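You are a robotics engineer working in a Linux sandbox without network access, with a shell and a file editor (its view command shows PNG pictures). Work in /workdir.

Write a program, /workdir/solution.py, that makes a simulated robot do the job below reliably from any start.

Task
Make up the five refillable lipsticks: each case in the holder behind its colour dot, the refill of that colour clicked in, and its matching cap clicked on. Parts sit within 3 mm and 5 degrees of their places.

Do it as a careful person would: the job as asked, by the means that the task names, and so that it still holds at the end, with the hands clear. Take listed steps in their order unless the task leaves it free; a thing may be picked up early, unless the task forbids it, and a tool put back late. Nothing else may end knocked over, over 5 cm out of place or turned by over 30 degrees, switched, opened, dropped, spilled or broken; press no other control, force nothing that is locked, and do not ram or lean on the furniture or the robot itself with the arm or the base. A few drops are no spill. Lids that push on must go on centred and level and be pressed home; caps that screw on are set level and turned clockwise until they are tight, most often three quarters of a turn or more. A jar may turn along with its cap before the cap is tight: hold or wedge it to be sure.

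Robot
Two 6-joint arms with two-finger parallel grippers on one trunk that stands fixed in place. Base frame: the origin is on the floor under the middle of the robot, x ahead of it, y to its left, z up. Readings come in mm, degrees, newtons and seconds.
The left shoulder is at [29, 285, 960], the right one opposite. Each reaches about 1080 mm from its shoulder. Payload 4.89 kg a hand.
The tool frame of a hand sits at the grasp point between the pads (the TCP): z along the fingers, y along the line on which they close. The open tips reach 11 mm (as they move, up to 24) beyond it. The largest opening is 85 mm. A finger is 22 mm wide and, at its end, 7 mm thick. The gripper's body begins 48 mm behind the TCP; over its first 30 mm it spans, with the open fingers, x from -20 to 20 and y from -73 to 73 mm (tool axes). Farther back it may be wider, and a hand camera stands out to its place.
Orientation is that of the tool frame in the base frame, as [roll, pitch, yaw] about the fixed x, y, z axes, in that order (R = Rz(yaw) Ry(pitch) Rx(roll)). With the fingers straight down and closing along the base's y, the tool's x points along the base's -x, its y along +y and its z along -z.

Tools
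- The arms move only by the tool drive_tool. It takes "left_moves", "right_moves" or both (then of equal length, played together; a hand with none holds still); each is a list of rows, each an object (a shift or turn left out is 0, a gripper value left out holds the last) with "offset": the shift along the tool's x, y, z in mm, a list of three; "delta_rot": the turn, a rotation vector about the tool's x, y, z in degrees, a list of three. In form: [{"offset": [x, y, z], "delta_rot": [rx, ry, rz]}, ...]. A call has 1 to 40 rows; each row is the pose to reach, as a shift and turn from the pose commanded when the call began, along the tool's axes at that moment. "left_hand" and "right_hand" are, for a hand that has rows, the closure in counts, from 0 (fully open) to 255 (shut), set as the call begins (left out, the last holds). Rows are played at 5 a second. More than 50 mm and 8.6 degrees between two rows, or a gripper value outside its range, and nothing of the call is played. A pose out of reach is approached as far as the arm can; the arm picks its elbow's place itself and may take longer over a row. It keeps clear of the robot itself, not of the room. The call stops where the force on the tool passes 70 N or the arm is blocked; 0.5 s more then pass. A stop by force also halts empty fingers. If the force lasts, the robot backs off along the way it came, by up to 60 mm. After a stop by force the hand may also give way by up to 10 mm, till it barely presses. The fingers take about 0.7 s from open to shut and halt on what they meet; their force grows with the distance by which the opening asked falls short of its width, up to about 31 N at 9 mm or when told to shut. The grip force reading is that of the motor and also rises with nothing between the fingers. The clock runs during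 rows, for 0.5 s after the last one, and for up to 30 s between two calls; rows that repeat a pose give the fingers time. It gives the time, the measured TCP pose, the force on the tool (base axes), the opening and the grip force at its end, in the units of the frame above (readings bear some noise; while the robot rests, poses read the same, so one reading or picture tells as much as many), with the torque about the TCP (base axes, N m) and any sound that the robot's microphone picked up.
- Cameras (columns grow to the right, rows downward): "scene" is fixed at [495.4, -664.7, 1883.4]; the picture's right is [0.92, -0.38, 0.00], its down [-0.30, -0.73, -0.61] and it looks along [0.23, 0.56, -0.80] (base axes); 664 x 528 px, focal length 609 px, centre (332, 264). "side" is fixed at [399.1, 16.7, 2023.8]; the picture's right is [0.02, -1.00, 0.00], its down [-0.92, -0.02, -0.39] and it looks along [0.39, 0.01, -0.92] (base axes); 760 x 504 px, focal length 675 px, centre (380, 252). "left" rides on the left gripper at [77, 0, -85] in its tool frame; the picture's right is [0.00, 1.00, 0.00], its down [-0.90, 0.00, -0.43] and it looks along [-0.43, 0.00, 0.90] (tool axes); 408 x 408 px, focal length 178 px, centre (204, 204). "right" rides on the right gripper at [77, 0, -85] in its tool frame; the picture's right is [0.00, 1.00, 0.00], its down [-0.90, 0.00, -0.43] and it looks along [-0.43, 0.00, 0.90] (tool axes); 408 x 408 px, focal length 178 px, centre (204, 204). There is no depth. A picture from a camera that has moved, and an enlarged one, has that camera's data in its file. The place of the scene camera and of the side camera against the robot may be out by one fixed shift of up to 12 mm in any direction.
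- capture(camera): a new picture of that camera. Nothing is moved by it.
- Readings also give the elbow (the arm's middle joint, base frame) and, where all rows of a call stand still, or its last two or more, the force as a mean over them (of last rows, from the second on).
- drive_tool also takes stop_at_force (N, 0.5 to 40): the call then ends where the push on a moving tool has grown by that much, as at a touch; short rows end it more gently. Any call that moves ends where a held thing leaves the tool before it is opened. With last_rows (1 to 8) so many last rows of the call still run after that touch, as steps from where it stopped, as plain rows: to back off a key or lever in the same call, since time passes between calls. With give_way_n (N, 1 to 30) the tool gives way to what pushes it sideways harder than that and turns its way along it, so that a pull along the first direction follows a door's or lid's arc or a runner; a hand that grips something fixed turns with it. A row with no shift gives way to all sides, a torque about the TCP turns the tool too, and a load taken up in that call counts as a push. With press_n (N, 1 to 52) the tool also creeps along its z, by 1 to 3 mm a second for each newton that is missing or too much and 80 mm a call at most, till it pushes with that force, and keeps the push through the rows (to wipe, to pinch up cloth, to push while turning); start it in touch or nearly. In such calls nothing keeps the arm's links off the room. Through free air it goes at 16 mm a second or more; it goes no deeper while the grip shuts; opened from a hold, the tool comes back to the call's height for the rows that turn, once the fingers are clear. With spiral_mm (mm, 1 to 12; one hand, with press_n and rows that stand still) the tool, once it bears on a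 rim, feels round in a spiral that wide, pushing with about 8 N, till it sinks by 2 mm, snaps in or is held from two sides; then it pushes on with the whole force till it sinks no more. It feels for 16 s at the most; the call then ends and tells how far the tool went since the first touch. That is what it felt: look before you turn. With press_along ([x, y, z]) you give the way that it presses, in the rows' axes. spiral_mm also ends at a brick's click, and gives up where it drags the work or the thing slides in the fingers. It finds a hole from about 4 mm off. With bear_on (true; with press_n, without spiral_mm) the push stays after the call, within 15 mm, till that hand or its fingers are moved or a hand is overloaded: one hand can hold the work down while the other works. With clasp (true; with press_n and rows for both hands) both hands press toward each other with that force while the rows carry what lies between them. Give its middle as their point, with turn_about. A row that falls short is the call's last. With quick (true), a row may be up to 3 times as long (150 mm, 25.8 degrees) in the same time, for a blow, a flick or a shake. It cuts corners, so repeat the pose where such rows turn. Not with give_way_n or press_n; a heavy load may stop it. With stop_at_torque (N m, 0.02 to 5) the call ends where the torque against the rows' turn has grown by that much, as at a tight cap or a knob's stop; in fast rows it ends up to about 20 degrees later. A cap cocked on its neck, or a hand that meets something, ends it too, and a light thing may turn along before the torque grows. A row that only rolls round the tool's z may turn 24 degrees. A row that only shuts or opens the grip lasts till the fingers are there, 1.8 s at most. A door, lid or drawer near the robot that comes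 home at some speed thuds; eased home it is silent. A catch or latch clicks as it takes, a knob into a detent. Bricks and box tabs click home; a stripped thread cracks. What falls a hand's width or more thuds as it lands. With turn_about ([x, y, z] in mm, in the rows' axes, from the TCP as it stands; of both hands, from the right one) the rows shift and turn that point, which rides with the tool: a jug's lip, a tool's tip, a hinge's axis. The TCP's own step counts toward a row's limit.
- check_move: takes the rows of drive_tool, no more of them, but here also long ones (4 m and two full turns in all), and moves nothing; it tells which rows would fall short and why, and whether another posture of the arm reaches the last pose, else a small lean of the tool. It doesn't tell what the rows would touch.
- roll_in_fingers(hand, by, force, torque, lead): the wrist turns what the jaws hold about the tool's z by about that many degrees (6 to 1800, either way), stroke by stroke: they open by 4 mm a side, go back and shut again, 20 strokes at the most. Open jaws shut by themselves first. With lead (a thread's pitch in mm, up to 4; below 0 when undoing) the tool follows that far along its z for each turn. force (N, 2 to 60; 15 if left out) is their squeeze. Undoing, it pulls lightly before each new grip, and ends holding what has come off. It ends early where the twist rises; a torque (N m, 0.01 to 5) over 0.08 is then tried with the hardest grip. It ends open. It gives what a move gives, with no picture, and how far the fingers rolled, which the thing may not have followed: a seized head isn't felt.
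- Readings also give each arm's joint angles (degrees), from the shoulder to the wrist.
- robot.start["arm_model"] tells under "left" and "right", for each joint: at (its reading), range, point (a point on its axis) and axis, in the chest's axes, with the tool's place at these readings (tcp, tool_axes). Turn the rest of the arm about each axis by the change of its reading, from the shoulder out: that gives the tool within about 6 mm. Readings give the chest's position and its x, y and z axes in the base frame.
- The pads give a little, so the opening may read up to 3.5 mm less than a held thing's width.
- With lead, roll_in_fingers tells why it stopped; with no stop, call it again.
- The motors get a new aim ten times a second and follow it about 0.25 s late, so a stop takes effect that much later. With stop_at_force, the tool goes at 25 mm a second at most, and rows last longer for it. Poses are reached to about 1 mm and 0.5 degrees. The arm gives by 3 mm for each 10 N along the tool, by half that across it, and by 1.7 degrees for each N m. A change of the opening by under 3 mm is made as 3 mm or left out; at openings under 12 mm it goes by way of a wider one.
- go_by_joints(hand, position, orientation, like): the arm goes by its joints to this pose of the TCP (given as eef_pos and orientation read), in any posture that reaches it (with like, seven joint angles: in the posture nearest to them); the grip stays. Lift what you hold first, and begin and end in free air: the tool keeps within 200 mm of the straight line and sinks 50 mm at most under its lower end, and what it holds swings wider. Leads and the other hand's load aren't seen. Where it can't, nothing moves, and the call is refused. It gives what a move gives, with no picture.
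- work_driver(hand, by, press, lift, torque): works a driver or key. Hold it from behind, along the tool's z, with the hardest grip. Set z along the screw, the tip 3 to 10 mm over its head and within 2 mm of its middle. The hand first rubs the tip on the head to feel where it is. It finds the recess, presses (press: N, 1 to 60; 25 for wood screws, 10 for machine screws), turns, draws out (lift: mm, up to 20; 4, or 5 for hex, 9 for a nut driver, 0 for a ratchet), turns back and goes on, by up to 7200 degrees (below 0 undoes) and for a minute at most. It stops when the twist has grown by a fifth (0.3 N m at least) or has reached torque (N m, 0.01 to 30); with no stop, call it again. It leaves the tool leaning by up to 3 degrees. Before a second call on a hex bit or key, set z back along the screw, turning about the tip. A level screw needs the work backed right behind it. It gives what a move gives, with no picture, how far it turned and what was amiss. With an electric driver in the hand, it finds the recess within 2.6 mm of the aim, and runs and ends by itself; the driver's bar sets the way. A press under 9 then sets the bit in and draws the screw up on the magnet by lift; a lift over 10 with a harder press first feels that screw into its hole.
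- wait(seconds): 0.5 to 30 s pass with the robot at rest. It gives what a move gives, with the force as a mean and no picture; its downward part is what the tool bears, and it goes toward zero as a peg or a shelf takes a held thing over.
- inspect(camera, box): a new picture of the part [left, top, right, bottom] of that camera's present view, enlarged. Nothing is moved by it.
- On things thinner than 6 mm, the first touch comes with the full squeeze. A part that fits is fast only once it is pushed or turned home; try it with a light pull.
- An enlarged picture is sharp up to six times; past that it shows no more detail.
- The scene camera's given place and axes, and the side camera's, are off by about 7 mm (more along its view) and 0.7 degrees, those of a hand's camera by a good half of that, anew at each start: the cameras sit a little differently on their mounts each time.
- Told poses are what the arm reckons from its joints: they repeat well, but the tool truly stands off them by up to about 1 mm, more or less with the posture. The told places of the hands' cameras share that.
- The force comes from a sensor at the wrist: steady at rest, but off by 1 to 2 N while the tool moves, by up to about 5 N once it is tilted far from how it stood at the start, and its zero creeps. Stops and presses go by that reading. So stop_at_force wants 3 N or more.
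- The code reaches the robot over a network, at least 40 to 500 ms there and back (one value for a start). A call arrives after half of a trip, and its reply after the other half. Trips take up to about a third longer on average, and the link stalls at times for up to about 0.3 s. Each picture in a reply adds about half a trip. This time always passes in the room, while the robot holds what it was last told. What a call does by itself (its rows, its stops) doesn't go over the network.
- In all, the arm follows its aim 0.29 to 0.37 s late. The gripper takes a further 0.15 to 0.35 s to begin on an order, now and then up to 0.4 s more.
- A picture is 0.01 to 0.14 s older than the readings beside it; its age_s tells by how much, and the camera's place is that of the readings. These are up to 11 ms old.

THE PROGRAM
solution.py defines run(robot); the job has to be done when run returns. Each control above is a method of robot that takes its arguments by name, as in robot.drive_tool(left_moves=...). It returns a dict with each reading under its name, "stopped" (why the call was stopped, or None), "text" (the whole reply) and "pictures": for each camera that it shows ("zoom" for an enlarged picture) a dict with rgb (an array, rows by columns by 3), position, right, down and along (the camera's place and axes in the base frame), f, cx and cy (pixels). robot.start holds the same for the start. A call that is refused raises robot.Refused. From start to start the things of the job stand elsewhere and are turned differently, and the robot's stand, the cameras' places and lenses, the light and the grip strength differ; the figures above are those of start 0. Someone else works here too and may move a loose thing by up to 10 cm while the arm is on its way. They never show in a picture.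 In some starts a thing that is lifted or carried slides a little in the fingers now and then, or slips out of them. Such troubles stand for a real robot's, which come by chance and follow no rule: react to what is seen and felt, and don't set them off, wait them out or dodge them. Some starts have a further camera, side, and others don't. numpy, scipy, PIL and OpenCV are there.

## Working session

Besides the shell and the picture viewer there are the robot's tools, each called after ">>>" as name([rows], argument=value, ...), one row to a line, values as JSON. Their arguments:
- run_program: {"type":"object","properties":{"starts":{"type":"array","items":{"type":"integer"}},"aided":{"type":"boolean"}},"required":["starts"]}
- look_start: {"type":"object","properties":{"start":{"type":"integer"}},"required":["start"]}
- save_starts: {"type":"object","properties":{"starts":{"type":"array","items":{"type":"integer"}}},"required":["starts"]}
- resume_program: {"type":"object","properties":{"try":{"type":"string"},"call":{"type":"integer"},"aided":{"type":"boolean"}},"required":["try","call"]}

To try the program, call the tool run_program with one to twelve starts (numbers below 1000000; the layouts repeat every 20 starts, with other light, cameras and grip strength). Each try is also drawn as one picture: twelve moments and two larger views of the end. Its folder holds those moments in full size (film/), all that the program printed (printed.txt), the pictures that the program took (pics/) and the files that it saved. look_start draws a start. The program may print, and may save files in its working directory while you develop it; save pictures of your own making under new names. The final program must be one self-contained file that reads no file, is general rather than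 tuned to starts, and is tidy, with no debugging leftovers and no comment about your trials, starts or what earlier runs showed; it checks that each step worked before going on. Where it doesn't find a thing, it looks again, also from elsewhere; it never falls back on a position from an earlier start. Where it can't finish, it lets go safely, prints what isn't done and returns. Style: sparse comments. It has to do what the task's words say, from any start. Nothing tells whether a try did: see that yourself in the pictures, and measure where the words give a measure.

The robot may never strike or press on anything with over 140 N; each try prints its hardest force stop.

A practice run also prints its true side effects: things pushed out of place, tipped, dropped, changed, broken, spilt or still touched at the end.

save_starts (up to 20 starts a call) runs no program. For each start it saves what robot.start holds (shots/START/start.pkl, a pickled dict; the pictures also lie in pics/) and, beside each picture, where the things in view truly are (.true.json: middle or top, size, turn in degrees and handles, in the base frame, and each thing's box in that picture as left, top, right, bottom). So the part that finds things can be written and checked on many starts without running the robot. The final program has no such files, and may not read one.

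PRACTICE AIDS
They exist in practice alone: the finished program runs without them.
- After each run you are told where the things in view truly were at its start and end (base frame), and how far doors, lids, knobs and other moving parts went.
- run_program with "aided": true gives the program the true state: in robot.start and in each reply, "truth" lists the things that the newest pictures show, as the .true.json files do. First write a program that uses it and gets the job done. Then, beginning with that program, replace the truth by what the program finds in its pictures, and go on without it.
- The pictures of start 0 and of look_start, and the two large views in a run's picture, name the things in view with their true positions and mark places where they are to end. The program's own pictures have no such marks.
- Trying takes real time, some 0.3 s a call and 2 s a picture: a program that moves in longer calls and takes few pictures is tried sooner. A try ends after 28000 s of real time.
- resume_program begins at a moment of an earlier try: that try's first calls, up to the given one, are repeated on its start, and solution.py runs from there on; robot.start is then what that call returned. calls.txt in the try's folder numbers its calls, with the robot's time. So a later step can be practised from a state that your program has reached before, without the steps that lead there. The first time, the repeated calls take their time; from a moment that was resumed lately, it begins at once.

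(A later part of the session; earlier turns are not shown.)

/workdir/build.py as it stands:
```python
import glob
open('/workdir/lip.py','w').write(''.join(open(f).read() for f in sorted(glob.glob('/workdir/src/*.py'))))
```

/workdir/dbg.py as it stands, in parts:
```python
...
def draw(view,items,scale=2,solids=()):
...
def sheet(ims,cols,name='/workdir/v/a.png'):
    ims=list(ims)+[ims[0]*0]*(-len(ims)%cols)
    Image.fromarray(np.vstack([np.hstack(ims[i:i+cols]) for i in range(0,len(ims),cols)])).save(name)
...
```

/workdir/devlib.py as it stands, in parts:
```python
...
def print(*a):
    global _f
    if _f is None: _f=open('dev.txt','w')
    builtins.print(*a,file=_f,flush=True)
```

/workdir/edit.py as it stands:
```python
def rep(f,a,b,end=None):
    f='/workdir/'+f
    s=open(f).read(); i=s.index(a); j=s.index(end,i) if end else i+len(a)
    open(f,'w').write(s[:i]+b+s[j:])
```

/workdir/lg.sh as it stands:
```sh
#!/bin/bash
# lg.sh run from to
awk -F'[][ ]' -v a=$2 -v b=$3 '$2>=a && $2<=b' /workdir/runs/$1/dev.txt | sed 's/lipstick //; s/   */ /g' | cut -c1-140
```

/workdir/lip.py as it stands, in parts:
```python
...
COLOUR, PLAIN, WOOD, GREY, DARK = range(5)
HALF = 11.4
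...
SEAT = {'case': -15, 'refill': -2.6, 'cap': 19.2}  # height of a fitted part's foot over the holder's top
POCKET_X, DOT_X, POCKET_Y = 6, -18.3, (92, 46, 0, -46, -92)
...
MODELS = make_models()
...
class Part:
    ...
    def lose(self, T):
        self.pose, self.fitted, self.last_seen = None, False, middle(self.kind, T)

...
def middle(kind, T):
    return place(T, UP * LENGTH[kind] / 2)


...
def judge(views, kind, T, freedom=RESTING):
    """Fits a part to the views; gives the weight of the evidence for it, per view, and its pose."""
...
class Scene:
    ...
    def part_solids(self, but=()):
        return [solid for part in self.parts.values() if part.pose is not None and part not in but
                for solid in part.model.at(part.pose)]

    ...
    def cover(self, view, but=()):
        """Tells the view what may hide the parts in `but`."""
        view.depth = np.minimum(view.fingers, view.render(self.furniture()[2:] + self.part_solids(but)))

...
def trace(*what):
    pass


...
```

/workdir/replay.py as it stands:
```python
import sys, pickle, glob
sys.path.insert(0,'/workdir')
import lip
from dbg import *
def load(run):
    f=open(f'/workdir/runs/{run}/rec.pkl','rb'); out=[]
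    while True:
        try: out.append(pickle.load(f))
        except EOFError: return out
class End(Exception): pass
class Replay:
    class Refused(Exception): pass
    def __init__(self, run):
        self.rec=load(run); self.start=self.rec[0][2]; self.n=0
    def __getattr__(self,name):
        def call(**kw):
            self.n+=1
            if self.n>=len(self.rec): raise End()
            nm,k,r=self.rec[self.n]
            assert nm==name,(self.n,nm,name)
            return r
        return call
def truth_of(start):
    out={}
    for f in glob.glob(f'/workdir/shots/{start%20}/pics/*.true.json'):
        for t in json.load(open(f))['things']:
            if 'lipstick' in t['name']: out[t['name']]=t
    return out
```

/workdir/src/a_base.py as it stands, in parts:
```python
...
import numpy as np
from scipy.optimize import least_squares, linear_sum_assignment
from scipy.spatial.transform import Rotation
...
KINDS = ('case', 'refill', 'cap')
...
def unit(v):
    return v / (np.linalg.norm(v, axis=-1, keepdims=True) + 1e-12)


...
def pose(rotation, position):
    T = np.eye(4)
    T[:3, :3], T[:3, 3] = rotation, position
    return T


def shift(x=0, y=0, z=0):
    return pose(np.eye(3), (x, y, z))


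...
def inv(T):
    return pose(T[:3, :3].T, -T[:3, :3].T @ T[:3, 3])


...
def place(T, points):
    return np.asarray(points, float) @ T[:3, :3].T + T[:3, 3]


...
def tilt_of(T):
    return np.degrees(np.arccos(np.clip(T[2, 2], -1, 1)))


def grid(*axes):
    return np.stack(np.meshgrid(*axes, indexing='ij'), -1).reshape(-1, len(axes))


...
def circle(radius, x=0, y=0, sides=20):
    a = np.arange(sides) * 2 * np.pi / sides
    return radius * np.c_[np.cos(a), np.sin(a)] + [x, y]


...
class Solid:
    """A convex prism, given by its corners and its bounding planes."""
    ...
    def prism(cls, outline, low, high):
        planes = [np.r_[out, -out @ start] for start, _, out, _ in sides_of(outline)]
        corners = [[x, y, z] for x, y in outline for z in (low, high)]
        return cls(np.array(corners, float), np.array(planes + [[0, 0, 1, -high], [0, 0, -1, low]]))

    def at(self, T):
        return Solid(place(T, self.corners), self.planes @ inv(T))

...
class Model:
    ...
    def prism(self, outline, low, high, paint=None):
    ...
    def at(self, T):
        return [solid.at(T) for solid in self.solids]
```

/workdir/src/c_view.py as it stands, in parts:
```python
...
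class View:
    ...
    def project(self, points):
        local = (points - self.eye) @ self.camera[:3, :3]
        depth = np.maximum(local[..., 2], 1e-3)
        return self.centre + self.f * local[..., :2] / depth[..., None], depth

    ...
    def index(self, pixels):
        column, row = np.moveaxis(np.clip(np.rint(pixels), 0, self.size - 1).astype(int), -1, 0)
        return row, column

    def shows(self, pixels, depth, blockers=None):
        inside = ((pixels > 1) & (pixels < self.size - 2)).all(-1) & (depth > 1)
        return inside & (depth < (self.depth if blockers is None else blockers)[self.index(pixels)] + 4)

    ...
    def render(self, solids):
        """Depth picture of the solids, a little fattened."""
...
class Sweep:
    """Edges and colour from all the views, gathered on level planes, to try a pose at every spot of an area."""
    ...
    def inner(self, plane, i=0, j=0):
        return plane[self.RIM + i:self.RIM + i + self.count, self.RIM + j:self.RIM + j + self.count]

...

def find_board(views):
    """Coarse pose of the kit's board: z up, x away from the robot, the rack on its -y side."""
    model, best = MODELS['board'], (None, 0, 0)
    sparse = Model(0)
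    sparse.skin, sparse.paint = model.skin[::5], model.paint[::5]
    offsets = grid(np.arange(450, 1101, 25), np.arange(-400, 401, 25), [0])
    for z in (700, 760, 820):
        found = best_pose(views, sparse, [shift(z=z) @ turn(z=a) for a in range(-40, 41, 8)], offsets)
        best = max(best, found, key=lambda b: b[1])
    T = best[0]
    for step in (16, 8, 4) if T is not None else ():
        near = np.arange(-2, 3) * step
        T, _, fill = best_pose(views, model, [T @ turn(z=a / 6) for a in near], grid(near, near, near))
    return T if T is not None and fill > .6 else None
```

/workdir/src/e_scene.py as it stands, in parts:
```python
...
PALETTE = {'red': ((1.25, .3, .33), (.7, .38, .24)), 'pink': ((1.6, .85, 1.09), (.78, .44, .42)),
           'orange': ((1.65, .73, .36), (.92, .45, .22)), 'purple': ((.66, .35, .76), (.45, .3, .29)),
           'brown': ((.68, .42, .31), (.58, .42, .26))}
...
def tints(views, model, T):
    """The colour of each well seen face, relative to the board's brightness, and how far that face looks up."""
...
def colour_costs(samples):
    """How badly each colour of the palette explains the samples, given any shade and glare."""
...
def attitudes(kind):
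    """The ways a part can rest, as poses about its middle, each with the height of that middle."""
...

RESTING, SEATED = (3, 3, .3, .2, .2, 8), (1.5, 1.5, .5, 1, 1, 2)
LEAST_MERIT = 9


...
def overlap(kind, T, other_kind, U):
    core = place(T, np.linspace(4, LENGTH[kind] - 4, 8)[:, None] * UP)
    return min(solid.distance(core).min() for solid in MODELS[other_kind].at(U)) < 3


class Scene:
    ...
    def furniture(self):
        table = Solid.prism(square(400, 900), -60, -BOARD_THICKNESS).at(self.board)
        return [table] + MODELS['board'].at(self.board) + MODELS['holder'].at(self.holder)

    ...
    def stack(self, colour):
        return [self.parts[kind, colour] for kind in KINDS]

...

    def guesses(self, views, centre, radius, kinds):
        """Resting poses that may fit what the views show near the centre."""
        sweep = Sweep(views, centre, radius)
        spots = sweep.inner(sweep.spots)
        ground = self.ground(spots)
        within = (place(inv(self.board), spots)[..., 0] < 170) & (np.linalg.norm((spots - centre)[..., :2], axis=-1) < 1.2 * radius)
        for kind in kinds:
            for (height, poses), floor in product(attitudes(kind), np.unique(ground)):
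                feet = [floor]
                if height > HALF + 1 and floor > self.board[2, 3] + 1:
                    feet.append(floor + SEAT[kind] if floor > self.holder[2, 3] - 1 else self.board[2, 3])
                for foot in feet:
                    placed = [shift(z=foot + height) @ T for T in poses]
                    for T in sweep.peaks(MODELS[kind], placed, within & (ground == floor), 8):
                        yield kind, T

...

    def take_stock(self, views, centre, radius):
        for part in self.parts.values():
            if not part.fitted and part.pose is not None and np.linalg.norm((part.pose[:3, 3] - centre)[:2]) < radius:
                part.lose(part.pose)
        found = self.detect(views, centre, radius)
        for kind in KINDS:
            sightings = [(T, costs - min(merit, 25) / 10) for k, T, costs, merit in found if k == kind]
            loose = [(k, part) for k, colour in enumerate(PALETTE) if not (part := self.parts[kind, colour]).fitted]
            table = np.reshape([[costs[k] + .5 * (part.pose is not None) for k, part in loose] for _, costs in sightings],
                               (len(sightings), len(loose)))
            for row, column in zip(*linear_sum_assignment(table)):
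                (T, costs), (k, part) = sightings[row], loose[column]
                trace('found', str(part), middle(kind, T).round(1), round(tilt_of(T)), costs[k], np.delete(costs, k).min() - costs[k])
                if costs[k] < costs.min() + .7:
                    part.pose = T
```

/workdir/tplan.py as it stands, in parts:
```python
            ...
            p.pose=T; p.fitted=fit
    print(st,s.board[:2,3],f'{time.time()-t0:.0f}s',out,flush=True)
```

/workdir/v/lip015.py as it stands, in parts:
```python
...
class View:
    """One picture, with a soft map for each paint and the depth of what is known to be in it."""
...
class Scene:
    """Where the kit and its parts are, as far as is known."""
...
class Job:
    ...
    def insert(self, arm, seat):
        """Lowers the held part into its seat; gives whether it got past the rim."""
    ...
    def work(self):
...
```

```bash
cd /workdir && cat > snap.py <<'EOF'
"""light (de)serialising of scenes and views"""
import pickle, numpy as np
def scene_out(s):
    return dict(board=s.board, holder=s.holder, pockets=dict(s.pockets), parts={k: {a: b for a, b in vars(p).items() if a != 'model'} for k, p in s.parts.items()})
def scene_in(L, d):
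    s = L.Scene(d['board']); s.holder = d['holder']; s.pockets = d['pockets']
    for k, p in d['parts'].items(): vars(s.parts[k]).update(p)
    return s
def view_out(v):
    return dict(raw=v.raw, f=v.f, centre=v.centre, camera=v.camera, told=v.told, tool=v.tool, cast=np.median((v.raw / np.maximum(v.rgb, 1)).reshape(-1, 3), 0), fingers=v.fingers.astype(np.float16))
def view_in(L, d):
    t = d['told']
    v = L.View(dict(rgb=d['raw'], f=d['f'], cx=d['centre'][0] + .5, cy=d['centre'][1] + .5, right=t[:3, 0], down=t[:3, 1], along=t[:3, 2], position=t[:3, 3]), d['cast'])
    v.camera, v.tool = d['camera'], d['tool']; v.fingers = v.depth = d['fingers'].astype(np.float32)
    return v
def stream(path):
    f = open(path, 'rb'); out = []
    while True:
        try: out.append(pickle.load(f))
        except EOFError: return out
def arm_out(a): return dict(offset=a.offset, fix=a.fix, cast=a.cast, mount=a.mount, parking=a.parking)
EOF
cat > dump015.py <<'EOF'
import sys, copy; sys.path.insert(0, '/workdir/v')
import lip015 as L, snap, pickle
from replay import Replay, End
for run in sys.argv[1:]:
    R = Replay(run); out = open(f'/workdir/runs/{run}/stock.pkl', 'wb')
    L.print = lambda *a: None
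    job = L.Job(R); orig = getattr(L.Scene, 'orig', L.Scene.take_stock); L.Scene.orig = orig
    def hook(self, views, centre, radius):
        truth = {t['name']: t for _, _, r in R.rec[:R.n + 1] for t in r.get('truth') or []}
        pickle.dump(dict(n=R.n, scene=snap.scene_out(self), views=[snap.view_out(v) for v in views], centre=centre, radius=radius, truth=truth, arms=[snap.arm_out(a) for a in job.arms]), out); out.flush()
        return orig(self, views, centre, radius)
    L.Scene.take_stock = hook
    try: job.work()
    except (End, AssertionError) as e: print(run, 'ended', R.n, len(R.rec), repr(e))
EOF
(time python3 dump015.py 015_start1 015_start12 015_start13 > /tmp/d1.txt 2>&1 &) ; time python3 dump015.py 015_start16 015_start18 015_start19; cat /tmp/d1.txt
```

```text
/workdir/snap.py:10: RuntimeWarning: overflow encountered in cast
  return dict(raw=v.raw, f=v.f, centre=v.centre, camera=v.camera, told=v.told, tool=v.tool, cast=np.median((v.raw / np.maximum(v.rgb, 1)).reshape(-1, 3), 0), fingers=v.fingers.astype(np.float16))/workdir/snap.py:10: RuntimeWarning: overflow encountered in cast
  return dict(raw=v.raw, f=v.f, centre=v.centre, camera=v.camera, told=v.told, tool=v.tool, cast=np.median((v.raw / np.maximum(v.rgb, 1)).reshape(-1, 3), 0), fingers=v.fingers.astype(np.float16))

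real	5m27.630s
user	5m10.780s
sys	0m3.808s

real	7m53.156s
user	7m28.247s
sys	0m5.426s
```

```bash
cd /workdir && cat > stocks.py <<'EOF'
import snap, sys, glob
import numpy as np
np.set_printoptions(precision=0,suppress=True,linewidth=200)
if __name__=='__main__':
  for f in sorted(sum([glob.glob(f'runs/{a}*/stock.pkl') for a in sys.argv[1:]],[])):
    seen=set()
    for k,e in enumerate(snap.stream(f)):
        for n,t in e['truth'].items():
            if n.split()[-1] in('case','cap','refill') and n.split()[0] in ('red','pink','orange','purple','brown'):
                near=np.linalg.norm((np.array(t['centre'])-e['centre'])[:2])
                if 8<t.get('tilt',0)<80 or 100<t.get('tilt',0)<170 or (t['centre'][2]>815 and n.endswith('case')):
                    if near<170: print(f[5:-10],k,e['n'],n,t['centre'],t.get('yaw'),t.get('tilt'),round(near))
EOF
python3 stocks.py 015; python3 -c "
import snap
e=snap.stream('runs/015_start12/stock.pkl')[3]
print(e['truth']['red lipstick case'])"
```

```text
015_start12 3 127 brown lipstick case [704.0, -36.0, 823.0] -84.0 52 66
015_start12 4 133 brown lipstick case [704.0, -36.0, 823.0] -84.0 52 66
015_start12 5 139 brown lipstick case [704.0, -36.0, 823.0] -84.0 52 26
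015_start16 3 104 purple lipstick case [858.0, -106.0, 804.0] -90.0 45 4
015_start16 4 110 purple lipstick case [858.0, -106.0, 804.0] -90.0 45 4
015_start16 5 116 purple lipstick case [858.0, -106.0, 804.0] -90.0 45 45
015_start16 12 212 purple lipstick case [858.0, -106.0, 804.0] -90.0 45 54
015_start16 13 258 purple lipstick case [858.0, -106.0, 804.0] -90.0 45 91
015_start16 14 294 purple lipstick case [858.0, -106.0, 804.0] -90.0 45 78
015_start16 15 332 purple lipstick case [858.0, -106.0, 804.0] -90.0 45 113
015_start16 16 357 purple lipstick case [858.0, -106.0, 804.0] -90.0 45 138
015_start18 2 74 pink lipstick case [765.0, 87.0, 808.0] -89.0 17 4
015_start18 3 80 pink lipstick case [765.0, 87.0, 808.0] -89.0 17 4
015_start18 4 94 pink lipstick case [765.0, 87.0, 808.0] -89.0 15 19
015_start18 4 94 orange lipstick case [752.0, 127.0, 832.0] -93.0 0 58
015_start18 5 100 pink lipstick case [765.0, 87.0, 808.0] -89.0 15 19
015_start18 5 100 orange lipstick case [752.0, 127.0, 832.0] -93.0 0 58
015_start18 6 106 pink lipstick case [765.0, 87.0, 808.0] -89.0 15 48
015_start18 6 106 orange lipstick case [752.0, 127.0, 832.0] -93.0 0 87
015_start18 15 273 brown lipstick refill [751.0, -85.0, 801.0] -105.0 30 33
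015_start18 16 279 brown lipstick refill [751.0, -85.0, 801.0] -105.0 30 33
015_start18 17 286 brown lipstick refill [751.0, -85.0, 801.0] -105.0 30 125
015_start18 18 293 brown lipstick refill [751.0, -85.0, 801.0] -105.0 30 140
015_start18 19 308 brown lipstick refill [751.0, -85.0, 801.0] -105.0 30 5
015_start18 20 314 brown lipstick refill [751.0, -85.0, 801.0] -105.0 30 5
015_start18 21 321 brown lipstick refill [751.0, -85.0, 801.0] -105.0 30 125
015_start18 22 328 brown lipstick refill [751.0, -85.0, 801.0] -105.0 30 140
015_start18 23 343 brown lipstick refill [751.0, -85.0, 801.0] -105.0 30 4
015_start18 24 349 brown lipstick refill [751.0, -85.0, 801.0] -105.0 30 4
015_start18 25 356 brown lipstick refill [751.0, -85.0, 801.0] -105.0 30 125
015_start18 26 363 brown lipstick refill [751.0, -85.0, 801.0] -105.0 30 140
015_start18 27 378 brown lipstick refill [751.0, -85.0, 801.0] -105.0 30 5
015_start18 28 384 brown lipstick refill [751.0, -85.0, 801.0] -105.0 30 5
015_start18 29 391 brown lipstick refill [751.0, -85.0, 801.0] -105.0 30 125
015_start18 30 398 brown lipstick refill [751.0, -85.0, 801.0] -105.0 30 140
015_start18 31 413 brown lipstick refill [751.0, -85.0, 801.0] -105.0 30 5
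015_start18 32 419 brown lipstick refill [751.0, -85.0, 801.0] -105.0 30 5
015_start18 33 426 brown lipstick refill [751.0, -85.0, 801.0] -105.0 30 125
015_start18 34 433 brown lipstick refill [751.0, -85.0, 801.0] -105.0 30 140
015_start18 35 448 brown lipstick refill [751.0, -85.0, 801.0] -105.0 30 4
015_start18 36 454 brown lipstick refill [751.0, -85.0, 801.0] -105.0 30 4
015_start18 37 461 brown lipstick refill [751.0, -85.0, 801.0] -105.0 30 125
015_start18 38 468 brown lipstick refill [751.0, -85.0, 801.0] -105.0 30 140
015_start18 39 483 brown lipstick refill [751.0, -85.0, 801.0] -105.0 30 5
015_start18 40 489 brown lipstick refill [751.0, -85.0, 801.0] -105.0 30 5
015_start18 41 496 brown lipstick refill [751.0, -85.0, 801.0] -105.0 30 125
015_start18 42 503 brown lipstick refill [751.0, -85.0, 801.0] -105.0 30 140
{'name': 'red lipstick case', 'centre': [712.0, 82.0, 798.0], 'size': [23.0, 23.0, 34.0], 'yaw': -90.0, 'tilt': 0, 'foot_top_z': [781.0, 815.0]}
```

```bash
cd /workdir && cat > crop.py <<'EOF'
from dbg import *
import snap, lip
def crop(v, c, r=60, out=300, items=()):
    im = draw(v, items, 2) if items else cv2.resize(v.raw, None, fx=2, fy=2)
    p, d = v.project(np.array(c, float)); h = 2 * r * v.f / d
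    M = np.array([[out / 2 / h, 0, out / 2 - 2 * p[0] * out / 2 / h], [0, out / 2 / h, out / 2 - 2 * p[1] * out / 2 / h]])
    return cv2.warpAffine(im, M, (out, out), flags=cv2.INTER_AREA)
CASES = [('015_start12', 3, 'brown lipstick case'), ('015_start16', 3, 'purple lipstick case'), ('015_start18', 4, 'pink lipstick case'), ('015_start18', 19, 'brown lipstick refill')]
if __name__ == '__main__':
    ims = []
    for run, k, n in CASES:
        e = snap.stream(f'runs/{run}/stock.pkl')[k]
        ims += [crop(snap.view_in(lip, d), e['truth'][n]['centre']) for d in e['views']]
        print(e['views'][0]['raw'].shape, e['views'][0]['f'])
    sheet(ims, 3)
EOF
python3 crop.py
```

```text
(408, 408, 3) 261.2
(408, 408, 3) 260.3
(408, 408, 3) 240.5
(408, 408, 3) 263.1
```

View /workdir/v/a.png

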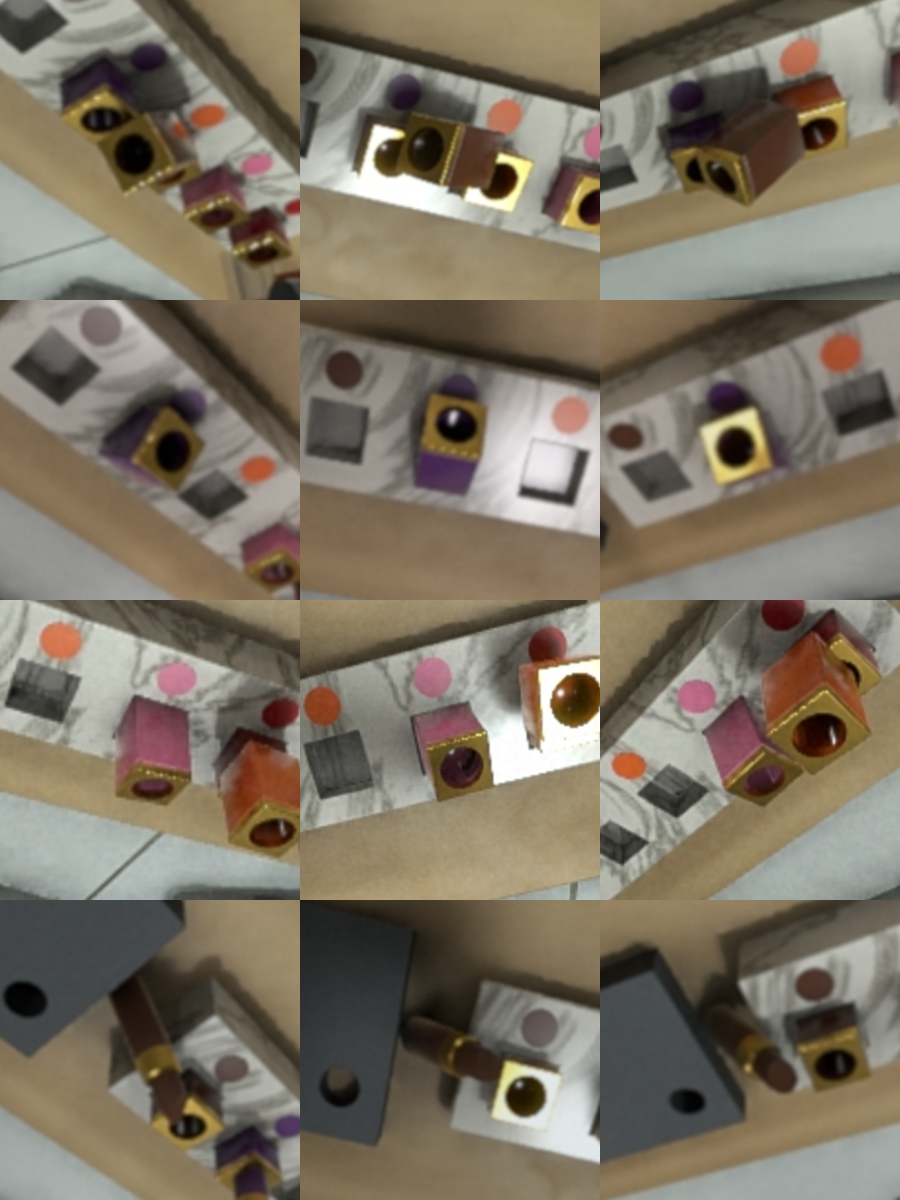

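```bash
cd /workdir && mkdir -p v/bak/src016 && cp src/*.py v/bak/src016/ && python3 - <<'EOF'
import sys; sys.path.insert(0,'/workdir')
from edit import rep
rep('src/c_view.py', "def find_board(views):", '''def colour_spots(views, centre, radius, heights, most=5):
    """Places in space that most of the views show in colour."""
    xs, ys = (np.arange(c - radius, c + radius, 4) for c in centre[:2])
    spots = grid(xs, ys, heights)
    votes = []
    for view in views:
        pixels, depth = view.project(spots)
        votes.append(view.maps[COLOUR][view.index(pixels)] * view.shows(pixels, depth))
    votes = uniform_filter((np.median(votes, 0) * np.mean(votes, 0)).reshape(len(xs), len(ys), -1), 4)
    peaks = np.flatnonzero((votes > .2) & (votes == maximum_filter(votes, 9)))
    return spots[peaks[np.argsort(-votes.flat[peaks])[:most]]]


class Tumbler:
    """Fits a part that may lean any way, by drawing poses about a spot of colour and refining the best."""

    def __init__(self, views, centre):
        self.random = np.random.default_rng(0)
        self.lines = {view: view.lines(circle(1, sides=16)[:8] @ view.camera[:3, :2].T,
                                       1.5 * view.f / np.linalg.norm(view.eye - centre)) for view in views}

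    def score(self, model, turns, places):
        edges, skin, paint = model.edges[::3], model.skin[::3], model.paint[::3]
        total = np.zeros(len(turns))
        for view, lines in self.lines.items():
            toward = unit(np.einsum('nij,ni->nj', turns, view.eye - places))
            first, second = toward @ edges[:, 6:9].T > 0, toward @ edges[:, 9:12].T > 0
            k, j = np.nonzero(np.where(edges[:, 12] > 0, first != second, first | second))
            points, along = (np.einsum('nij,nj->ni', turns[k], edges[j, c:c + 3]) for c in (0, 3))
            pixels, depth = view.project(places[k] + points)
            du, dv = (view.project(places[k] + points + along)[0] - pixels).T
            channel = np.rint(np.arctan2(dv, du) * 8 / np.pi).astype(int) % 8
            total += np.bincount(k, (lines[(*view.index(pixels), channel)] - .25) * view.shows(pixels, depth), len(turns))
            area = toward @ skin[:, 3:6].T * skin[:, 6]
            k, j = np.nonzero(area > 0)
            pixels, depth = view.project(places[k] + np.einsum('nij,nj->ni', turns[k], skin[j, :3]))
            match = (view.maps[(paint[j], *view.index(pixels))] - .5) * view.shows(pixels, depth)
            total += np.bincount(k, match * area[k, j] / 15, len(turns))
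        return total

    def fits(self, model, spot):
        pivot = np.average(model.skin[:, :3], 0, model.skin[:, 6] * (model.paint == COLOUR))
        turns, spots = Rotation.random(1500, self.random).as_matrix()[:, None], spot[None, None]
        for keep, copies, spread in ((150, 2, 4), (60, 16, 4), (30, 30, 3), (15, 50, 2), (8, 70, 1.3), (4, 100, .8)):
            noise = self.random.normal(0, spread, (2, len(turns), copies, 3)) * (np.arange(copies) > 0)[:, None]
            turns = Rotation.from_rotvec(3 * noise[0].reshape(-1, 3), degrees=True).as_matrix().reshape(-1, copies, 3, 3) @ turns
            spots = spots + noise[1]
            scores = self.score(model, turns.reshape(-1, 3, 3), (spots - turns @ pivot).reshape(-1, 3)).reshape(-1, copies)
            k = np.argsort(-scores.max(1))[:keep]
            turns, spots = turns[k, scores[k].argmax(1), None], spots[k, scores[k].argmax(1), None]
        return [pose(R, p - R @ pivot) for R, p in zip(turns[:, 0], spots[:, 0])]


def find_board(views):''')
rep('src/a_base.py', "from scipy.optimize", "from scipy.ndimage import maximum_filter, uniform_filter\nfrom scipy.optimize")
EOF
python3 build.py; cat > t12.py <<'EOF'
from crop import *
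ims=[]
for run,k,n in CASES+[('015_start18', 4, 'orange lipstick case')]:
    e=snap.stream(f'runs/{run}/stock.pkl')[k]; s=snap.scene_in(lip,e['scene']); views=[snap.view_in(lip,d) for d in e['views']]
    t=e['truth'][n]; kind=n.split()[-1]; centre=e['centre']
    for part in s.parts.values():
        if not part.fitted and part.pose is not None and np.linalg.norm((part.pose[:3, 3] - centre)[:2]) < 170: part.lose(part.pose)
    dots = [Solid.prism(circle(8, DOT_X, y), -1, .5).at(s.holder) for y in POCKET_Y]
    for view in views:
        s.cover(view); view.depth[np.isfinite(view.render(dots + s.part_solids()))] = 0
    t0=time.time(); spots=colour_spots(views,centre,170,s.table+np.arange(2,120,4),12)
    print(run,n,t['centre'],t['tilt'],'spots',spots.round().tolist(),time.time()-t0)
    spot=min(spots,key=lambda p:np.linalg.norm(p-t['centre']))
    tb=Tumbler(views,centre)
    for kd in KINDS:
        t0=time.time(); F=[judge(views,kd,T,(3,3,3,8,8,8)) for T in tb.fits(MODELS[kd],spot)]
        print('  ',kd,round(time.time()-t0,1),[(round(m),(middle(kd,T)-t['centre']).round().tolist(),round(tilt_of(T))) for m,T in F])
        if kd==kind: best=max(F,key=lambda f:f[0])[1]
    ims+=[crop(v,t['centre'],45,240,[(MODELS[kind],best)]) for v in views]
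sheet(ims,3)
EOF
python3 t12.py
```

```text
015_start12 brown lipstick case [704.0, -36.0, 823.0] 52 spots [[731.0, -175.0, 825.0], [731.0, -175.0, 793.0], [879.0, -243.0, 833.0], [879.0, -247.0, 833.0], [879.0, -235.0, 829.0], [879.0, -231.0, 829.0], [687.0, -227.0, 821.0], [687.0, -223.0, 793.0]] 0.15542006492614746
   case 0.7 [(-62, [29.0, -133.0, -8.0], 30), (-51, [27.0, -132.0, -5.0], 38), (-57, [27.0, -132.0, -4.0], 31), (-53, [25.0, -148.0, 6.0], 25)]
   refill 0.7 [(19, [26.0, -143.0, -27.0], 176), (8, [25.0, -141.0, -8.0], 166), (8, [25.0, -141.0, -7.0], 166), (6, [26.0, -142.0, -8.0], 169)]
   cap 0.8 [(-17, [33.0, -139.0, -26.0], 20), (-20, [33.0, -139.0, -25.0], 21), (-32, [32.0, -145.0, -23.0], 20), (8, [28.0, -163.0, -7.0], 88)]
015_start16 purple lipstick case [858.0, -106.0, 804.0] 45 spots [[880.0, -229.0, 821.0], [880.0, -229.0, 793.0], [1016.0, -277.0, 833.0], [868.0, -109.0, 801.0]] 0.08690452575683594
   case 0.7 [(56, [-1.0, -1.0, -3.0], 41), (56, [-1.0, -1.0, -2.0], 41), (56, [-1.0, -1.0, -3.0], 41), (56, [-1.0, -1.0, -3.0], 41)]
   refill 0.7 [(12, [12.0, -4.0, -11.0], 131), (12, [12.0, -5.0, -11.0], 131), (11, [10.0, -6.0, -11.0], 134), (11, [11.0, -4.0, -11.0], 134)]
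   cap 0.7 [(11, [-13.0, -1.0, -9.0], 47), (10, [-13.0, -1.0, -9.0], 47), (0, [-15.0, -1.0, -1.0], 89), (-6, [-7.0, -0.0, -12.0], 57)]
015_start18 pink lipstick case [765.0, 87.0, 808.0] 15 spots [[801.0, 199.0, 818.0], [797.0, 203.0, 818.0], [797.0, 199.0, 822.0], [797.0, 199.0, 818.0], [801.0, 203.0, 818.0], [805.0, 203.0, 814.0], [801.0, 203.0, 814.0], [757.0, 87.0, 810.0], [837.0, 199.0, 762.0], [737.0, 139.0, 878.0], [757.0, 127.0, 850.0], [733.0, 127.0, 854.0]] 0.1165170669555664
   case 0.7 [(74, [0.0, 1.0, -0.0], 16), (74, [0.0, 1.0, -0.0], 16), (75, [0.0, 1.0, -0.0], 16), (74, [0.0, 1.0, -0.0], 16)]
   refill 0.7 [(20, [-5.0, -5.0, -14.0], 160), (14, [-7.0, -4.0, -13.0], 157), (18, [-7.0, -6.0, -11.0], 154), (15, [-6.0, -5.0, -15.0], 157)]
   cap 0.7 [(12, [8.0, -6.0, -21.0], 41), (29, [-1.0, 1.0, -10.0], 10), (28, [-2.0, -3.0, -27.0], 8), (20, [6.0, 2.0, -24.0], 31)]
015_start18 brown lipstick refill [751.0, -85.0, 801.0] 30 spots [[754.0, -90.0, 794.0], [918.0, -198.0, 834.0], [754.0, -74.0, 822.0]] 0.08488249778747559
   case 0.7 [(-8, [-8.0, 0.0, -18.0], 43), (-11, [8.0, 12.0, -9.0], 18), (-15, [-7.0, 1.0, -20.0], 42), (-13, [-5.0, 1.0, -23.0], 51)]
   refill 0.7 [(31, [-0.0, 0.0, -1.0], 28), (30, [-0.0, 0.0, -1.0], 28), (31, [-0.0, 0.0, -1.0], 29), (31, [-0.0, 0.0, -1.0], 28)]
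   cap 0.7 [(-9, [8.0, 13.0, -22.0], 67), (1, [7.0, 1.0, -36.0], 19), (1, [14.0, 30.0, -31.0], 69), (-18, [4.0, 17.0, -10.0], 83)]
015_start18 orange lipstick case [752.0, 127.0, 832.0] 0 spots [[801.0, 199.0, 818.0], [797.0, 203.0, 818.0], [797.0, 199.0, 822.0], [797.0, 199.0, 818.0], [801.0, 203.0, 818.0], [805.0, 203.0, 814.0], [801.0, 203.0, 814.0], [757.0, 87.0, 810.0], [837.0, 199.0, 762.0], [737.0, 139.0, 878.0], [757.0, 127.0, 850.0], [733.0, 127.0, 854.0]] 0.08693623542785645
   case 0.7 [(42, [0.0, 0.0, -0.0], 1), (42, [0.0, 0.0, -0.0], 0), (23, [0.0, 0.0, -1.0], 179), (14, [-2.0, -1.0, 5.0], 8)]
   refill 0.7 [(8, [-4.0, -8.0, 21.0], 45), (0, [4.0, -8.0, 12.0], 129), (5, [3.0, -6.0, 6.0], 142), (2, [-3.0, -9.0, -1.0], 161)]
   cap 0.7 [(16, [1.0, 0.0, -9.0], 1), (16, [1.0, 0.0, -9.0], 2), (9, [0.0, 0.0, -7.0], 7), (5, [-8.0, 8.0, -5.0], 24)]
```

```bash
cd /workdir && cat > t13.py <<'EOF'
from crop import *
ims=[]
for run,k,n in [('015_start12', q, 'brown lipstick case') for q in (3,4,5)]:
    e=snap.stream(f'runs/{run}/stock.pkl')[k]; s=snap.scene_in(lip,e['scene']); views=[snap.view_in(lip,d) for d in e['views']]
    t=e['truth'][n]; kind=n.split()[-1]; centre=e['centre']
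    dots = [Solid.prism(circle(8, DOT_X, y), -1, .5).at(s.holder) for y in POCKET_Y]
    for view in views:
        ims.append(crop(view,t['centre'],50,170))
    for view in views:
        s.cover(view); m=np.isfinite(view.render(dots + s.part_solids()))
        view.raw=np.dstack([view.maps[COLOUR]*255,view.maps[COLOUR]*255*~m,m*120]).astype(np.uint8)
        ims.append(crop(view,t['centre'],50,170))
sheet(ims,6)
EOF
python3 t13.py
```

```text
(no output)
```

View /workdir/v/a.png

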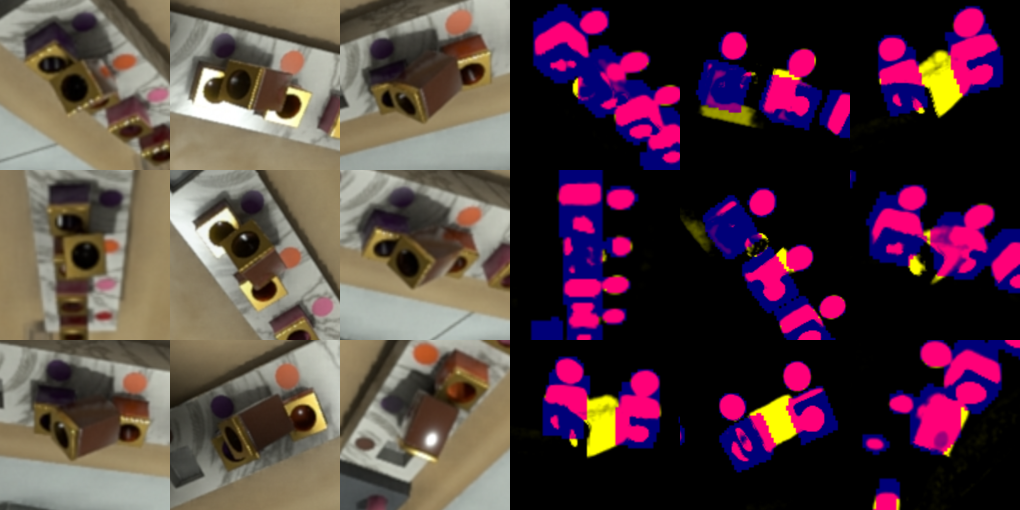

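```bash
cd /workdir && python3 - <<'EOF'
import sys; sys.path.insert(0,'/workdir')
from edit import rep
rep('src/c_view.py', "def colour_spots(", '''def colour_spots(views, known, spots, most=6):
    """The spots of a lattice that most views show in colour; colour in line with the known solids counts for less."""
    votes = []
    for view in views:
        colour = view.maps[COLOUR] * np.where(np.isfinite(view.render(known)), .6, 1)
        pixels, depth = view.project(spots)
        votes.append(colour[view.index(pixels)] * view.shows(pixels, depth + 8))
    votes = uniform_filter(np.median(votes, 0) + np.mean(votes, 0), 4) / 2
    spots, votes, peaks = spots[votes > .3], votes[votes > .3], []
    while len(peaks) < most and votes.any():
        peaks.append(spots[votes.argmax()])
        votes = votes * (np.linalg.norm(spots - peaks[-1], axis=1) > 22)
    return peaks


''', end="class Tumbler")
rep('src/a_base.py', "maximum_filter, ", "")
rep('src/e_scene.py', """RESTING, SEATED = (3, 3, .3, .2, .2, 8), (1.5, 1.5, .5, 1, 1, 2)
LEAST_MERIT = 9
""", """RESTING, SEATED, LEANING = (3, 3, .3, .2, .2, 8), (1.5, 1.5, .5, 1, 1, 2), (3, 3, 3, 8, 8, 8)
LEAST_MERIT, SURE_MERIT = 9, 24
""")
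rep('src/e_scene.py', "    def guesses(self, views", '''    def blank(self, views, solids):
        """Takes the colour dots and the solids out of the views' evidence."""
        dots = [Solid.prism(circle(8, DOT_X, y), -1, .5).at(self.holder) for y in POCKET_Y]
        for view in views:
            view.depth[np.isfinite(view.render(dots + solids))] = 0

    def guesses(self, views, centre, radius, kinds):
        """Resting poses that may fit what the views show near the centre."""
        sweep = Sweep(views, centre, radius)
        spots = sweep.inner(sweep.spots)
        ground = self.ground(spots)
        within = (place(inv(self.board), spots)[..., 0] < 170) & (np.linalg.norm((spots - centre)[..., :2], axis=-1) < 1.2 * radius)
        for kind in kinds:
            for (height, poses), floor in product(attitudes(kind), np.unique(ground)):
                feet = [floor]
                if height > HALF + 1 and floor > self.board[2, 3] + 1:
                    feet.append(floor + SEAT[kind] if floor > self.holder[2, 3] - 1 else self.board[2, 3])
                for foot in feet:
                    placed = [shift(z=foot + height) @ T for T in poses]
                    for T in sweep.peaks(MODELS[kind], placed, within & (ground == floor), 8):
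                        yield kind, T

    def resting_parts(self, views, centre, radius, kinds):
        for view in views:
            self.cover(view)
        self.blank(views, self.part_solids())
        queue = [(*judge(views, kind, T), kind) for kind, T in self.guesses(views, centre, radius, kinds)]
        found = []
        while queue:
            queue.sort(key=lambda guess: guess[0])
            _, T, kind = queue.pop()
            merit, T = judge(views, kind, T)
            if merit < LEAST_MERIT or any(overlap(kind, T, *other[:2]) for other in found):
                continue
            if queue and merit < .9 * queue[-1][0]:
                queue.append((merit, T, kind))
                continue
            found.append((kind, T, colour_costs(tints(views, MODELS[kind], T)), merit))
            self.blank(views, MODELS[kind].at(T))
        return found

    def leaning_parts(self, views, centre, radius, kinds, known):
        """Parts that rest on other things, at any angle; known lists (kind, pose) of those already placed."""
        solids = [solid for kind, T in known for solid in MODELS[kind].at(T)]
        for view in views:
            view.depth = np.minimum(view.fingers, view.render(self.furniture()[2:] + solids))
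        self.blank(views, [])
        x, y, _ = place(inv(self.board), centre)
        axes = np.arange(x - radius, min(x + radius, 145), 4), np.arange(y - radius, y + radius, 4), np.arange(-6, 110, 4)
        tumbler, fits, found = Tumbler(views, centre), [], []
        for spot in colour_spots(views, solids, place(self.board, np.stack(np.meshgrid(*axes), -1))):
            fits += [(*judge(views, kind, T, LEANING), kind) for kind in kinds for T in tumbler.fits(MODELS[kind], spot)]
        for merit, T, kind in sorted(fits, key=lambda fit: -fit[0]):
            if merit > SURE_MERIT - 10 and not any(overlap(kind, T, *other[:2]) for other in known + found):
                found.append((kind, T, colour_costs(tints(views, MODELS[kind], T)), merit))
        return found

    def detect(self, views, centre, radius):
        """Finds the loose parts near the centre; gives (kind, pose, colour costs, merit) for each."""
        kinds = [kind for kind in KINDS if not all(self.parts[kind, colour].fitted for colour in PALETTE)]
        found = self.resting_parts(views, centre, radius, kinds)
        known = [(part.kind, part.pose) for part in self.parts.values() if part.pose is not None]
        known += [(kind, T) for kind, T, _, merit in found if merit > SURE_MERIT]
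        if kinds := [kind for kind in kinds if sum(k == kind for k, _ in known) < len(PALETTE)]:
            for leaning in self.leaning_parts(views, centre, radius, kinds, known):
                trace('leaning', leaning[0], middle(*leaning[:2]).round(), round(tilt_of(leaning[1])), leaning[3])
                found = [other for other in found if not overlap(*other[:2], *leaning[:2])] + [leaning]
        return found

''', end="    def take_stock(")
EOF
python3 build.py; cat > t14.py <<'EOF'
"""detection on saved take_stock snapshots: t14.py run[:k,k..] ..."""
from crop import *
def one(run,k,e):
    s=snap.scene_in(lip,e['scene']); views=[snap.view_in(lip,d) for d in e['views']]; centre=e['centre']
    for part in s.parts.values():
        if not part.fitted and part.pose is not None and np.linalg.norm((part.pose[:3, 3] - centre)[:2]) < 170: part.lose(part.pose)
    lean=[]; lip.trace=lambda *a: lean.append(a[4]) if a[0]=='leaning' else None
    t0=time.time(); found=s.detect(views,centre,170); line=''
    tr={str(p):e['truth'][f'{p.colour} lipstick {p.kind}'] for p in s.parts.values() if p.pose is None and f'{p.colour} lipstick {p.kind}' in e['truth']}
    hit=set()
    for kind,T,costs,merit in found:
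        m=[n for n,t in tr.items() if n.endswith(kind) and np.linalg.norm(middle(kind,T)-t['centre'])<4.5 and abs(tilt_of(T)-t['tilt'])<8]
        L='*' if merit in lean else ''
        if m:
            hit.add(m[0]); c=list(PALETTE).index(m[0].split()[0]); margin=np.delete(costs,c).min()-costs[c]
            if L or merit<24 or margin<.2: line+=f" {L}{m[0]} t{tilt_of(T):.0f}/{tr[m[0]]['tilt']} {merit:.0f}/{margin:.1f}"
        else: line+=f' [{L}FALSE {kind} {middle(kind,T).round()} t{tilt_of(T):.0f} {merit:.0f}]'
    miss=[f"{n} t{t['tilt']}" for n,t in tr.items() if n not in hit and np.linalg.norm((t['centre']-centre)[:2])<140]
    print(run[4:],k,f'{time.time()-t0:.0f}s',len(hit),'MISSED %s'%miss if miss else '',line,flush=True)
for a in sys.argv[1:]:
    run,_,ks=a.partition(':'); E=snap.stream(f'runs/{run}/stock.pkl')
    for k in map(int,ks.split(',')) if ks else range(min(len(E),21)): one(run,k,E[k])
EOF
export OMP_NUM_THREADS=1; (python3 t14.py 015_start12 015_start13 015_start1 > /tmp/a.txt 2>&1 &) ; timeout 570 python3 t14.py 015_start16 015_start18:2,3,4,5,6,15,16,17,19,20; cat /tmp/a.txt
```

```text
start16 0 17s 5   brown refill t0/0 24/0.7 [*FALSE case [1020. -306.  834.] t126 25]
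start16 1 4s 10  
start16 2 4s 3  
start16 3 9s 2   *purple case t43/45 57/1.8 [*FALSE case [740.  17. 793.] t90 14]
start16 4 8s 2   *purple case t44/45 53/2.4
start16 5 9s 3   *purple case t43/45 53/2.3
start16 6 5s 1  
start16 7 7s 5   [*FALSE case [1016. -304.  840.] t135 21]
start16 8 8s 6   brown case t0/0 63/-0.4
start16 9 4s 0  
start16 10 3s 1  
start16 11 5s 3  
start16 12 9s 3   *purple case t43/45 59/1.6
start16 13 9s 3   *purple case t43/45 57/1.6 [*FALSE case [845.   7. 839.] t160 18]
start16 14 9s 3   *purple case t44/45 54/1.0
start16 15 10s 4   *purple case t45/45 57/1.6 [*FALSE case [845. -85. 829.] t40 16]
start16 16 10s 4   *purple case t43/45 58/1.5
start16 17 14s 1 MISSED ['pink refill t90']  [*FALSE refill [855.   6. 801.] t171 19]
start18 2 9s 2   *pink case t17/17 75/1.4
start18 3 8s 2   *pink case t16/17 73/1.7
start18 4 9s 3   *pink case t16/15 75/1.1 *orange case t1/0 68/0.4 [*FALSE case [736. 112. 849.] t3 20]
start18 5 8s 3   [FALSE cap [737. 101. 807.] t90 9] *pink case t16/15 78/1.8 *orange case t1/0 65/0.2
start18 6 10s 2 MISSED ['pink case t15']  [FALSE case [766.  88. 807.] t90 26] *orange case t1/0 60/1.0
start18 15 9s 1   *brown refill t30/30 33/0.7 [*FALSE refill [ 907. -178.  843.] t145 15] [*FALSE refill [ 888. -166.  866.] t144 14]
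start18 16 8s 1   *brown refill t30/30 34/0.7
start18 17 6s 2 MISSED ['brown refill t30'] 
start18 19 8s 1   *brown refill t28/30 34/0.7
start18 20 9s 1   *brown refill t29/30 35/0.5
start12 0 13s 5   [*FALSE case [ 870. -261.  838.] t105 22]
start12 1 4s 10  
start12 2 4s 5   red case t0/0 49/-0.6
start12 3 9s 3   *brown case t53/52 68/0.5 [*FALSE case [ 860. -230.  849.] t144 31]
start12 4 6s 2 MISSED ['brown case t52']  [*FALSE case [704. -32. 826.] t68 36]
start12 5 8s 2   *brown case t53/52 61/0.9
start12 6 7s 5  
start12 7 6s 0  
start12 8 5s 0  
start12 9 9s 5  
start12 10 2s 0  
start12 11 6s 2  
start12 12 9s 3   brown case t0/0 28/-0.3 orange refill t0/0 17/1.7
start12 13 9s 2   brown case t0/0 24/-0.2 purple refill t0/0 16/2.8
start12 14 10s 2   brown case t0/0 21/-0.2 [*FALSE case [689.  32. 841.] t2 15]
start12 15 4s 2  
start13 0 9s 5   [*FALSE case [ 907. -216.  848.] t124 19]
start13 1 4s 10   brown case t0/0 61/0.2
start13 2 8s 0 MISSED ['red cap t90']  [FALSE cap [801. 237. 781.] t90 38]
start13 3 7s 0  
start13 4 5s 0  
start13 5 8s 1   *pink case t90/90 53/1.6 [*FALSE case [709. 179. 823.] t65 18]
start13 6 9s 8   orange case t0/0 64/-0.1 brown case t0/0 61/-0.3
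start13 7 7s 5   [*FALSE case [ 913. -230.  857.] t51 17]
start13 8 2s 2   brown case t0/0 63/-0.2
start13 9 3s 5  
start13 10 11s 0   [*FALSE cap [801. 238. 768.] t59 29]
start13 11 6s 1  
start13 12 5s 1   red cap t90/90 20/1.9
start13 13 5s 0  
start13 14 8s 5  
start13 15 6s 4  
start13 16 3s 0 MISSED ['red refill t90'] 
start13 17 3s 0  
start13 18 3s 1  
```

```bash
cd /workdir && cat /tmp/a.txt | tail -22; python3 - <<'EOF'
import snap, numpy as np
E=snap.stream('runs/015_start13/stock.pkl')
for k in (2,10,16):
    e=E[k]; print(k,e['n'],e['centre'].round(),[e['truth'][n] for n in ('red lipstick cap','red lipstick refill')], e['scene']['parts']['cap','red']['pose'])
EOF
```

```text
start13 1 4s 10   brown case t0/0 61/0.2
start13 2 8s 0 MISSED ['red cap t90']  [FALSE cap [801. 237. 781.] t90 38]
start13 3 7s 0  
start13 4 5s 0  
start13 5 8s 1   *pink case t90/90 53/1.6 [*FALSE case [709. 179. 823.] t65 18]
start13 6 9s 8   orange case t0/0 64/-0.1 brown case t0/0 61/-0.3
start13 7 7s 5   [*FALSE case [ 913. -230.  857.] t51 17]
start13 8 2s 2   brown case t0/0 63/-0.2
start13 9 3s 5  
start13 10 11s 0   [*FALSE cap [801. 238. 768.] t59 29]
start13 11 6s 1  
start13 12 5s 1   red cap t90/90 20/1.9
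start13 13 5s 0  
start13 14 8s 5  
start13 15 6s 4  
start13 16 3s 0 MISSED ['red refill t90'] 
start13 17 3s 0  
start13 18 3s 1  
start13 19 8s 2   brown refill t0/0 22/0.4
start13 20 8s 2  
start1 0 10s 5   [*FALSE case [ 915. -214.  843.] t122 21]
start1 1 4s 10  
2 74 [761.  87. 789.] [{'name': 'red lipstick cap', 'centre': [782.0, 200.0, 780.0], 'size': [23.0, 23.0, 51.0], 'yaw': -159.0, 'tilt': 90, 'foot_top_z': [769.0, 792.0]}, {'name': 'red lipstick refill', 'centre': [735.0, -273.0, 801.0], 'size': [16.0, 16.0, 65.0], 'yaw': -90.0, 'tilt': 0, 'foot_top_z': [769.0, 834.0]}] [[ 1.68683147e-03 -8.86357553e-01  4.62998319e-01  7.69781487e+02]
 [ 1.52335439e-03  4.63000718e-01  8.86356596e-01  1.77313854e+02]
 [-9.99997417e-01 -7.89823674e-04  2.13124085e-03  7.80199588e+02]
 [ 0.00000000e+00  0.00000000e+00  0.00000000e+00  1.00000000e+00]]
10 226 [755.  45. 789.] [{'name': 'red lipstick cap', 'centre': [782.0, 200.0, 780.0], 'size': [23.0, 23.0, 51.0], 'yaw': -119.0, 'tilt': 90, 'foot_top_z': [769.0, 792.0]}, {'name': 'red lipstick refill', 'centre': [425.0, 288.0, 8.0], 'size': [16.0, 16.0, 65.0], 'yaw': -40.0, 'tilt': 90, 'foot_top_z': [-3.0, 19.0]}] [[-1.50891634e-04 -8.81189539e-01  4.72763127e-01  7.69143123e+02]
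 [-4.50213648e-04  4.72763144e-01  8.81189427e-01  1.77829006e+02]
 [-9.99999887e-01 -7.98802994e-05 -4.68059560e-04  7.80474268e+02]
 [ 0.00000000e+00  0.00000000e+00  0.00000000e+00  1.00000000e+00]]
16 264 [555. 320. 769.] [{'name': 'red lipstick cap', 'centre': [782.0, 200.0, 780.0], 'size': [23.0, 23.0, 51.0], 'yaw': -119.0, 'tilt': 90, 'foot_top_z': [769.0, 792.0]}, {'name': 'red lipstick refill', 'centre': [425.0, 288.0, 8.0], 'size': [16.0, 16.0, 65.0], 'yaw': -40.0, 'tilt': 90, 'foot_top_z': [-3.0, 19.0]}] [[ 1.73402201e-03 -8.87474334e-01  4.60853881e-01  7.69624637e+02]
 [ 1.09982931e-03  4.60855988e-01  8.87474253e-01  1.77651995e+02]
 [-9.99997892e-01 -1.03203928e-03  1.77520471e-03  7.80456652e+02]
 [ 0.00000000e+00  0.00000000e+00  0.00000000e+00  1.00000000e+00]]
```

```bash
cd /workdir && cat > t15.py <<'EOF'
from crop import *
run,k=sys.argv[1],int(sys.argv[2]); c=list(map(float,sys.argv[3:6]))
e=snap.stream(f'runs/{run}/stock.pkl')[k]; s=snap.scene_in(lip,e['scene']); views=[snap.view_in(lip,d) for d in e['views']]
print([(str(p),middle(p.kind,p.pose).round().tolist(),round(tilt_of(p.pose))) for p in s.parts.values() if p.pose is not None and np.linalg.norm(p.pose[:3,3]-c)<90])
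print([(n,t['centre'],t.get('tilt')) for n,t in e['truth'].items() if 'centre' in t and np.linalg.norm(np.subtract(t['centre'],c))<90])
sheet([crop(v,c,70,300) for v in views],3)
EOF
python3 t15.py 015_start13 2 801 237 781; ./lg.sh 015_start13 68 76
```

```text
[('purple case', [716.0, 253.0, 786.0], 0), ('red cap', [782.0, 200.0, 780.0], 90), ('orange cap', [781.0, 255.0, 780.0], 90), ('brown cap', [797.0, 307.0, 794.0], 0)]
[('purple lipstick case', [717.0, 253.0, 786.0], 0), ('red lipstick cap', [782.0, 200.0, 780.0], 90), ('orange lipstick cap', [781.0, 255.0, 780.0], 90), ('brown lipstick cap', [797.0, 307.0, 794.0], 0)]
[74 131s] found red cap [800.7 236.8 780.9] 90 -0.96 1.38
```

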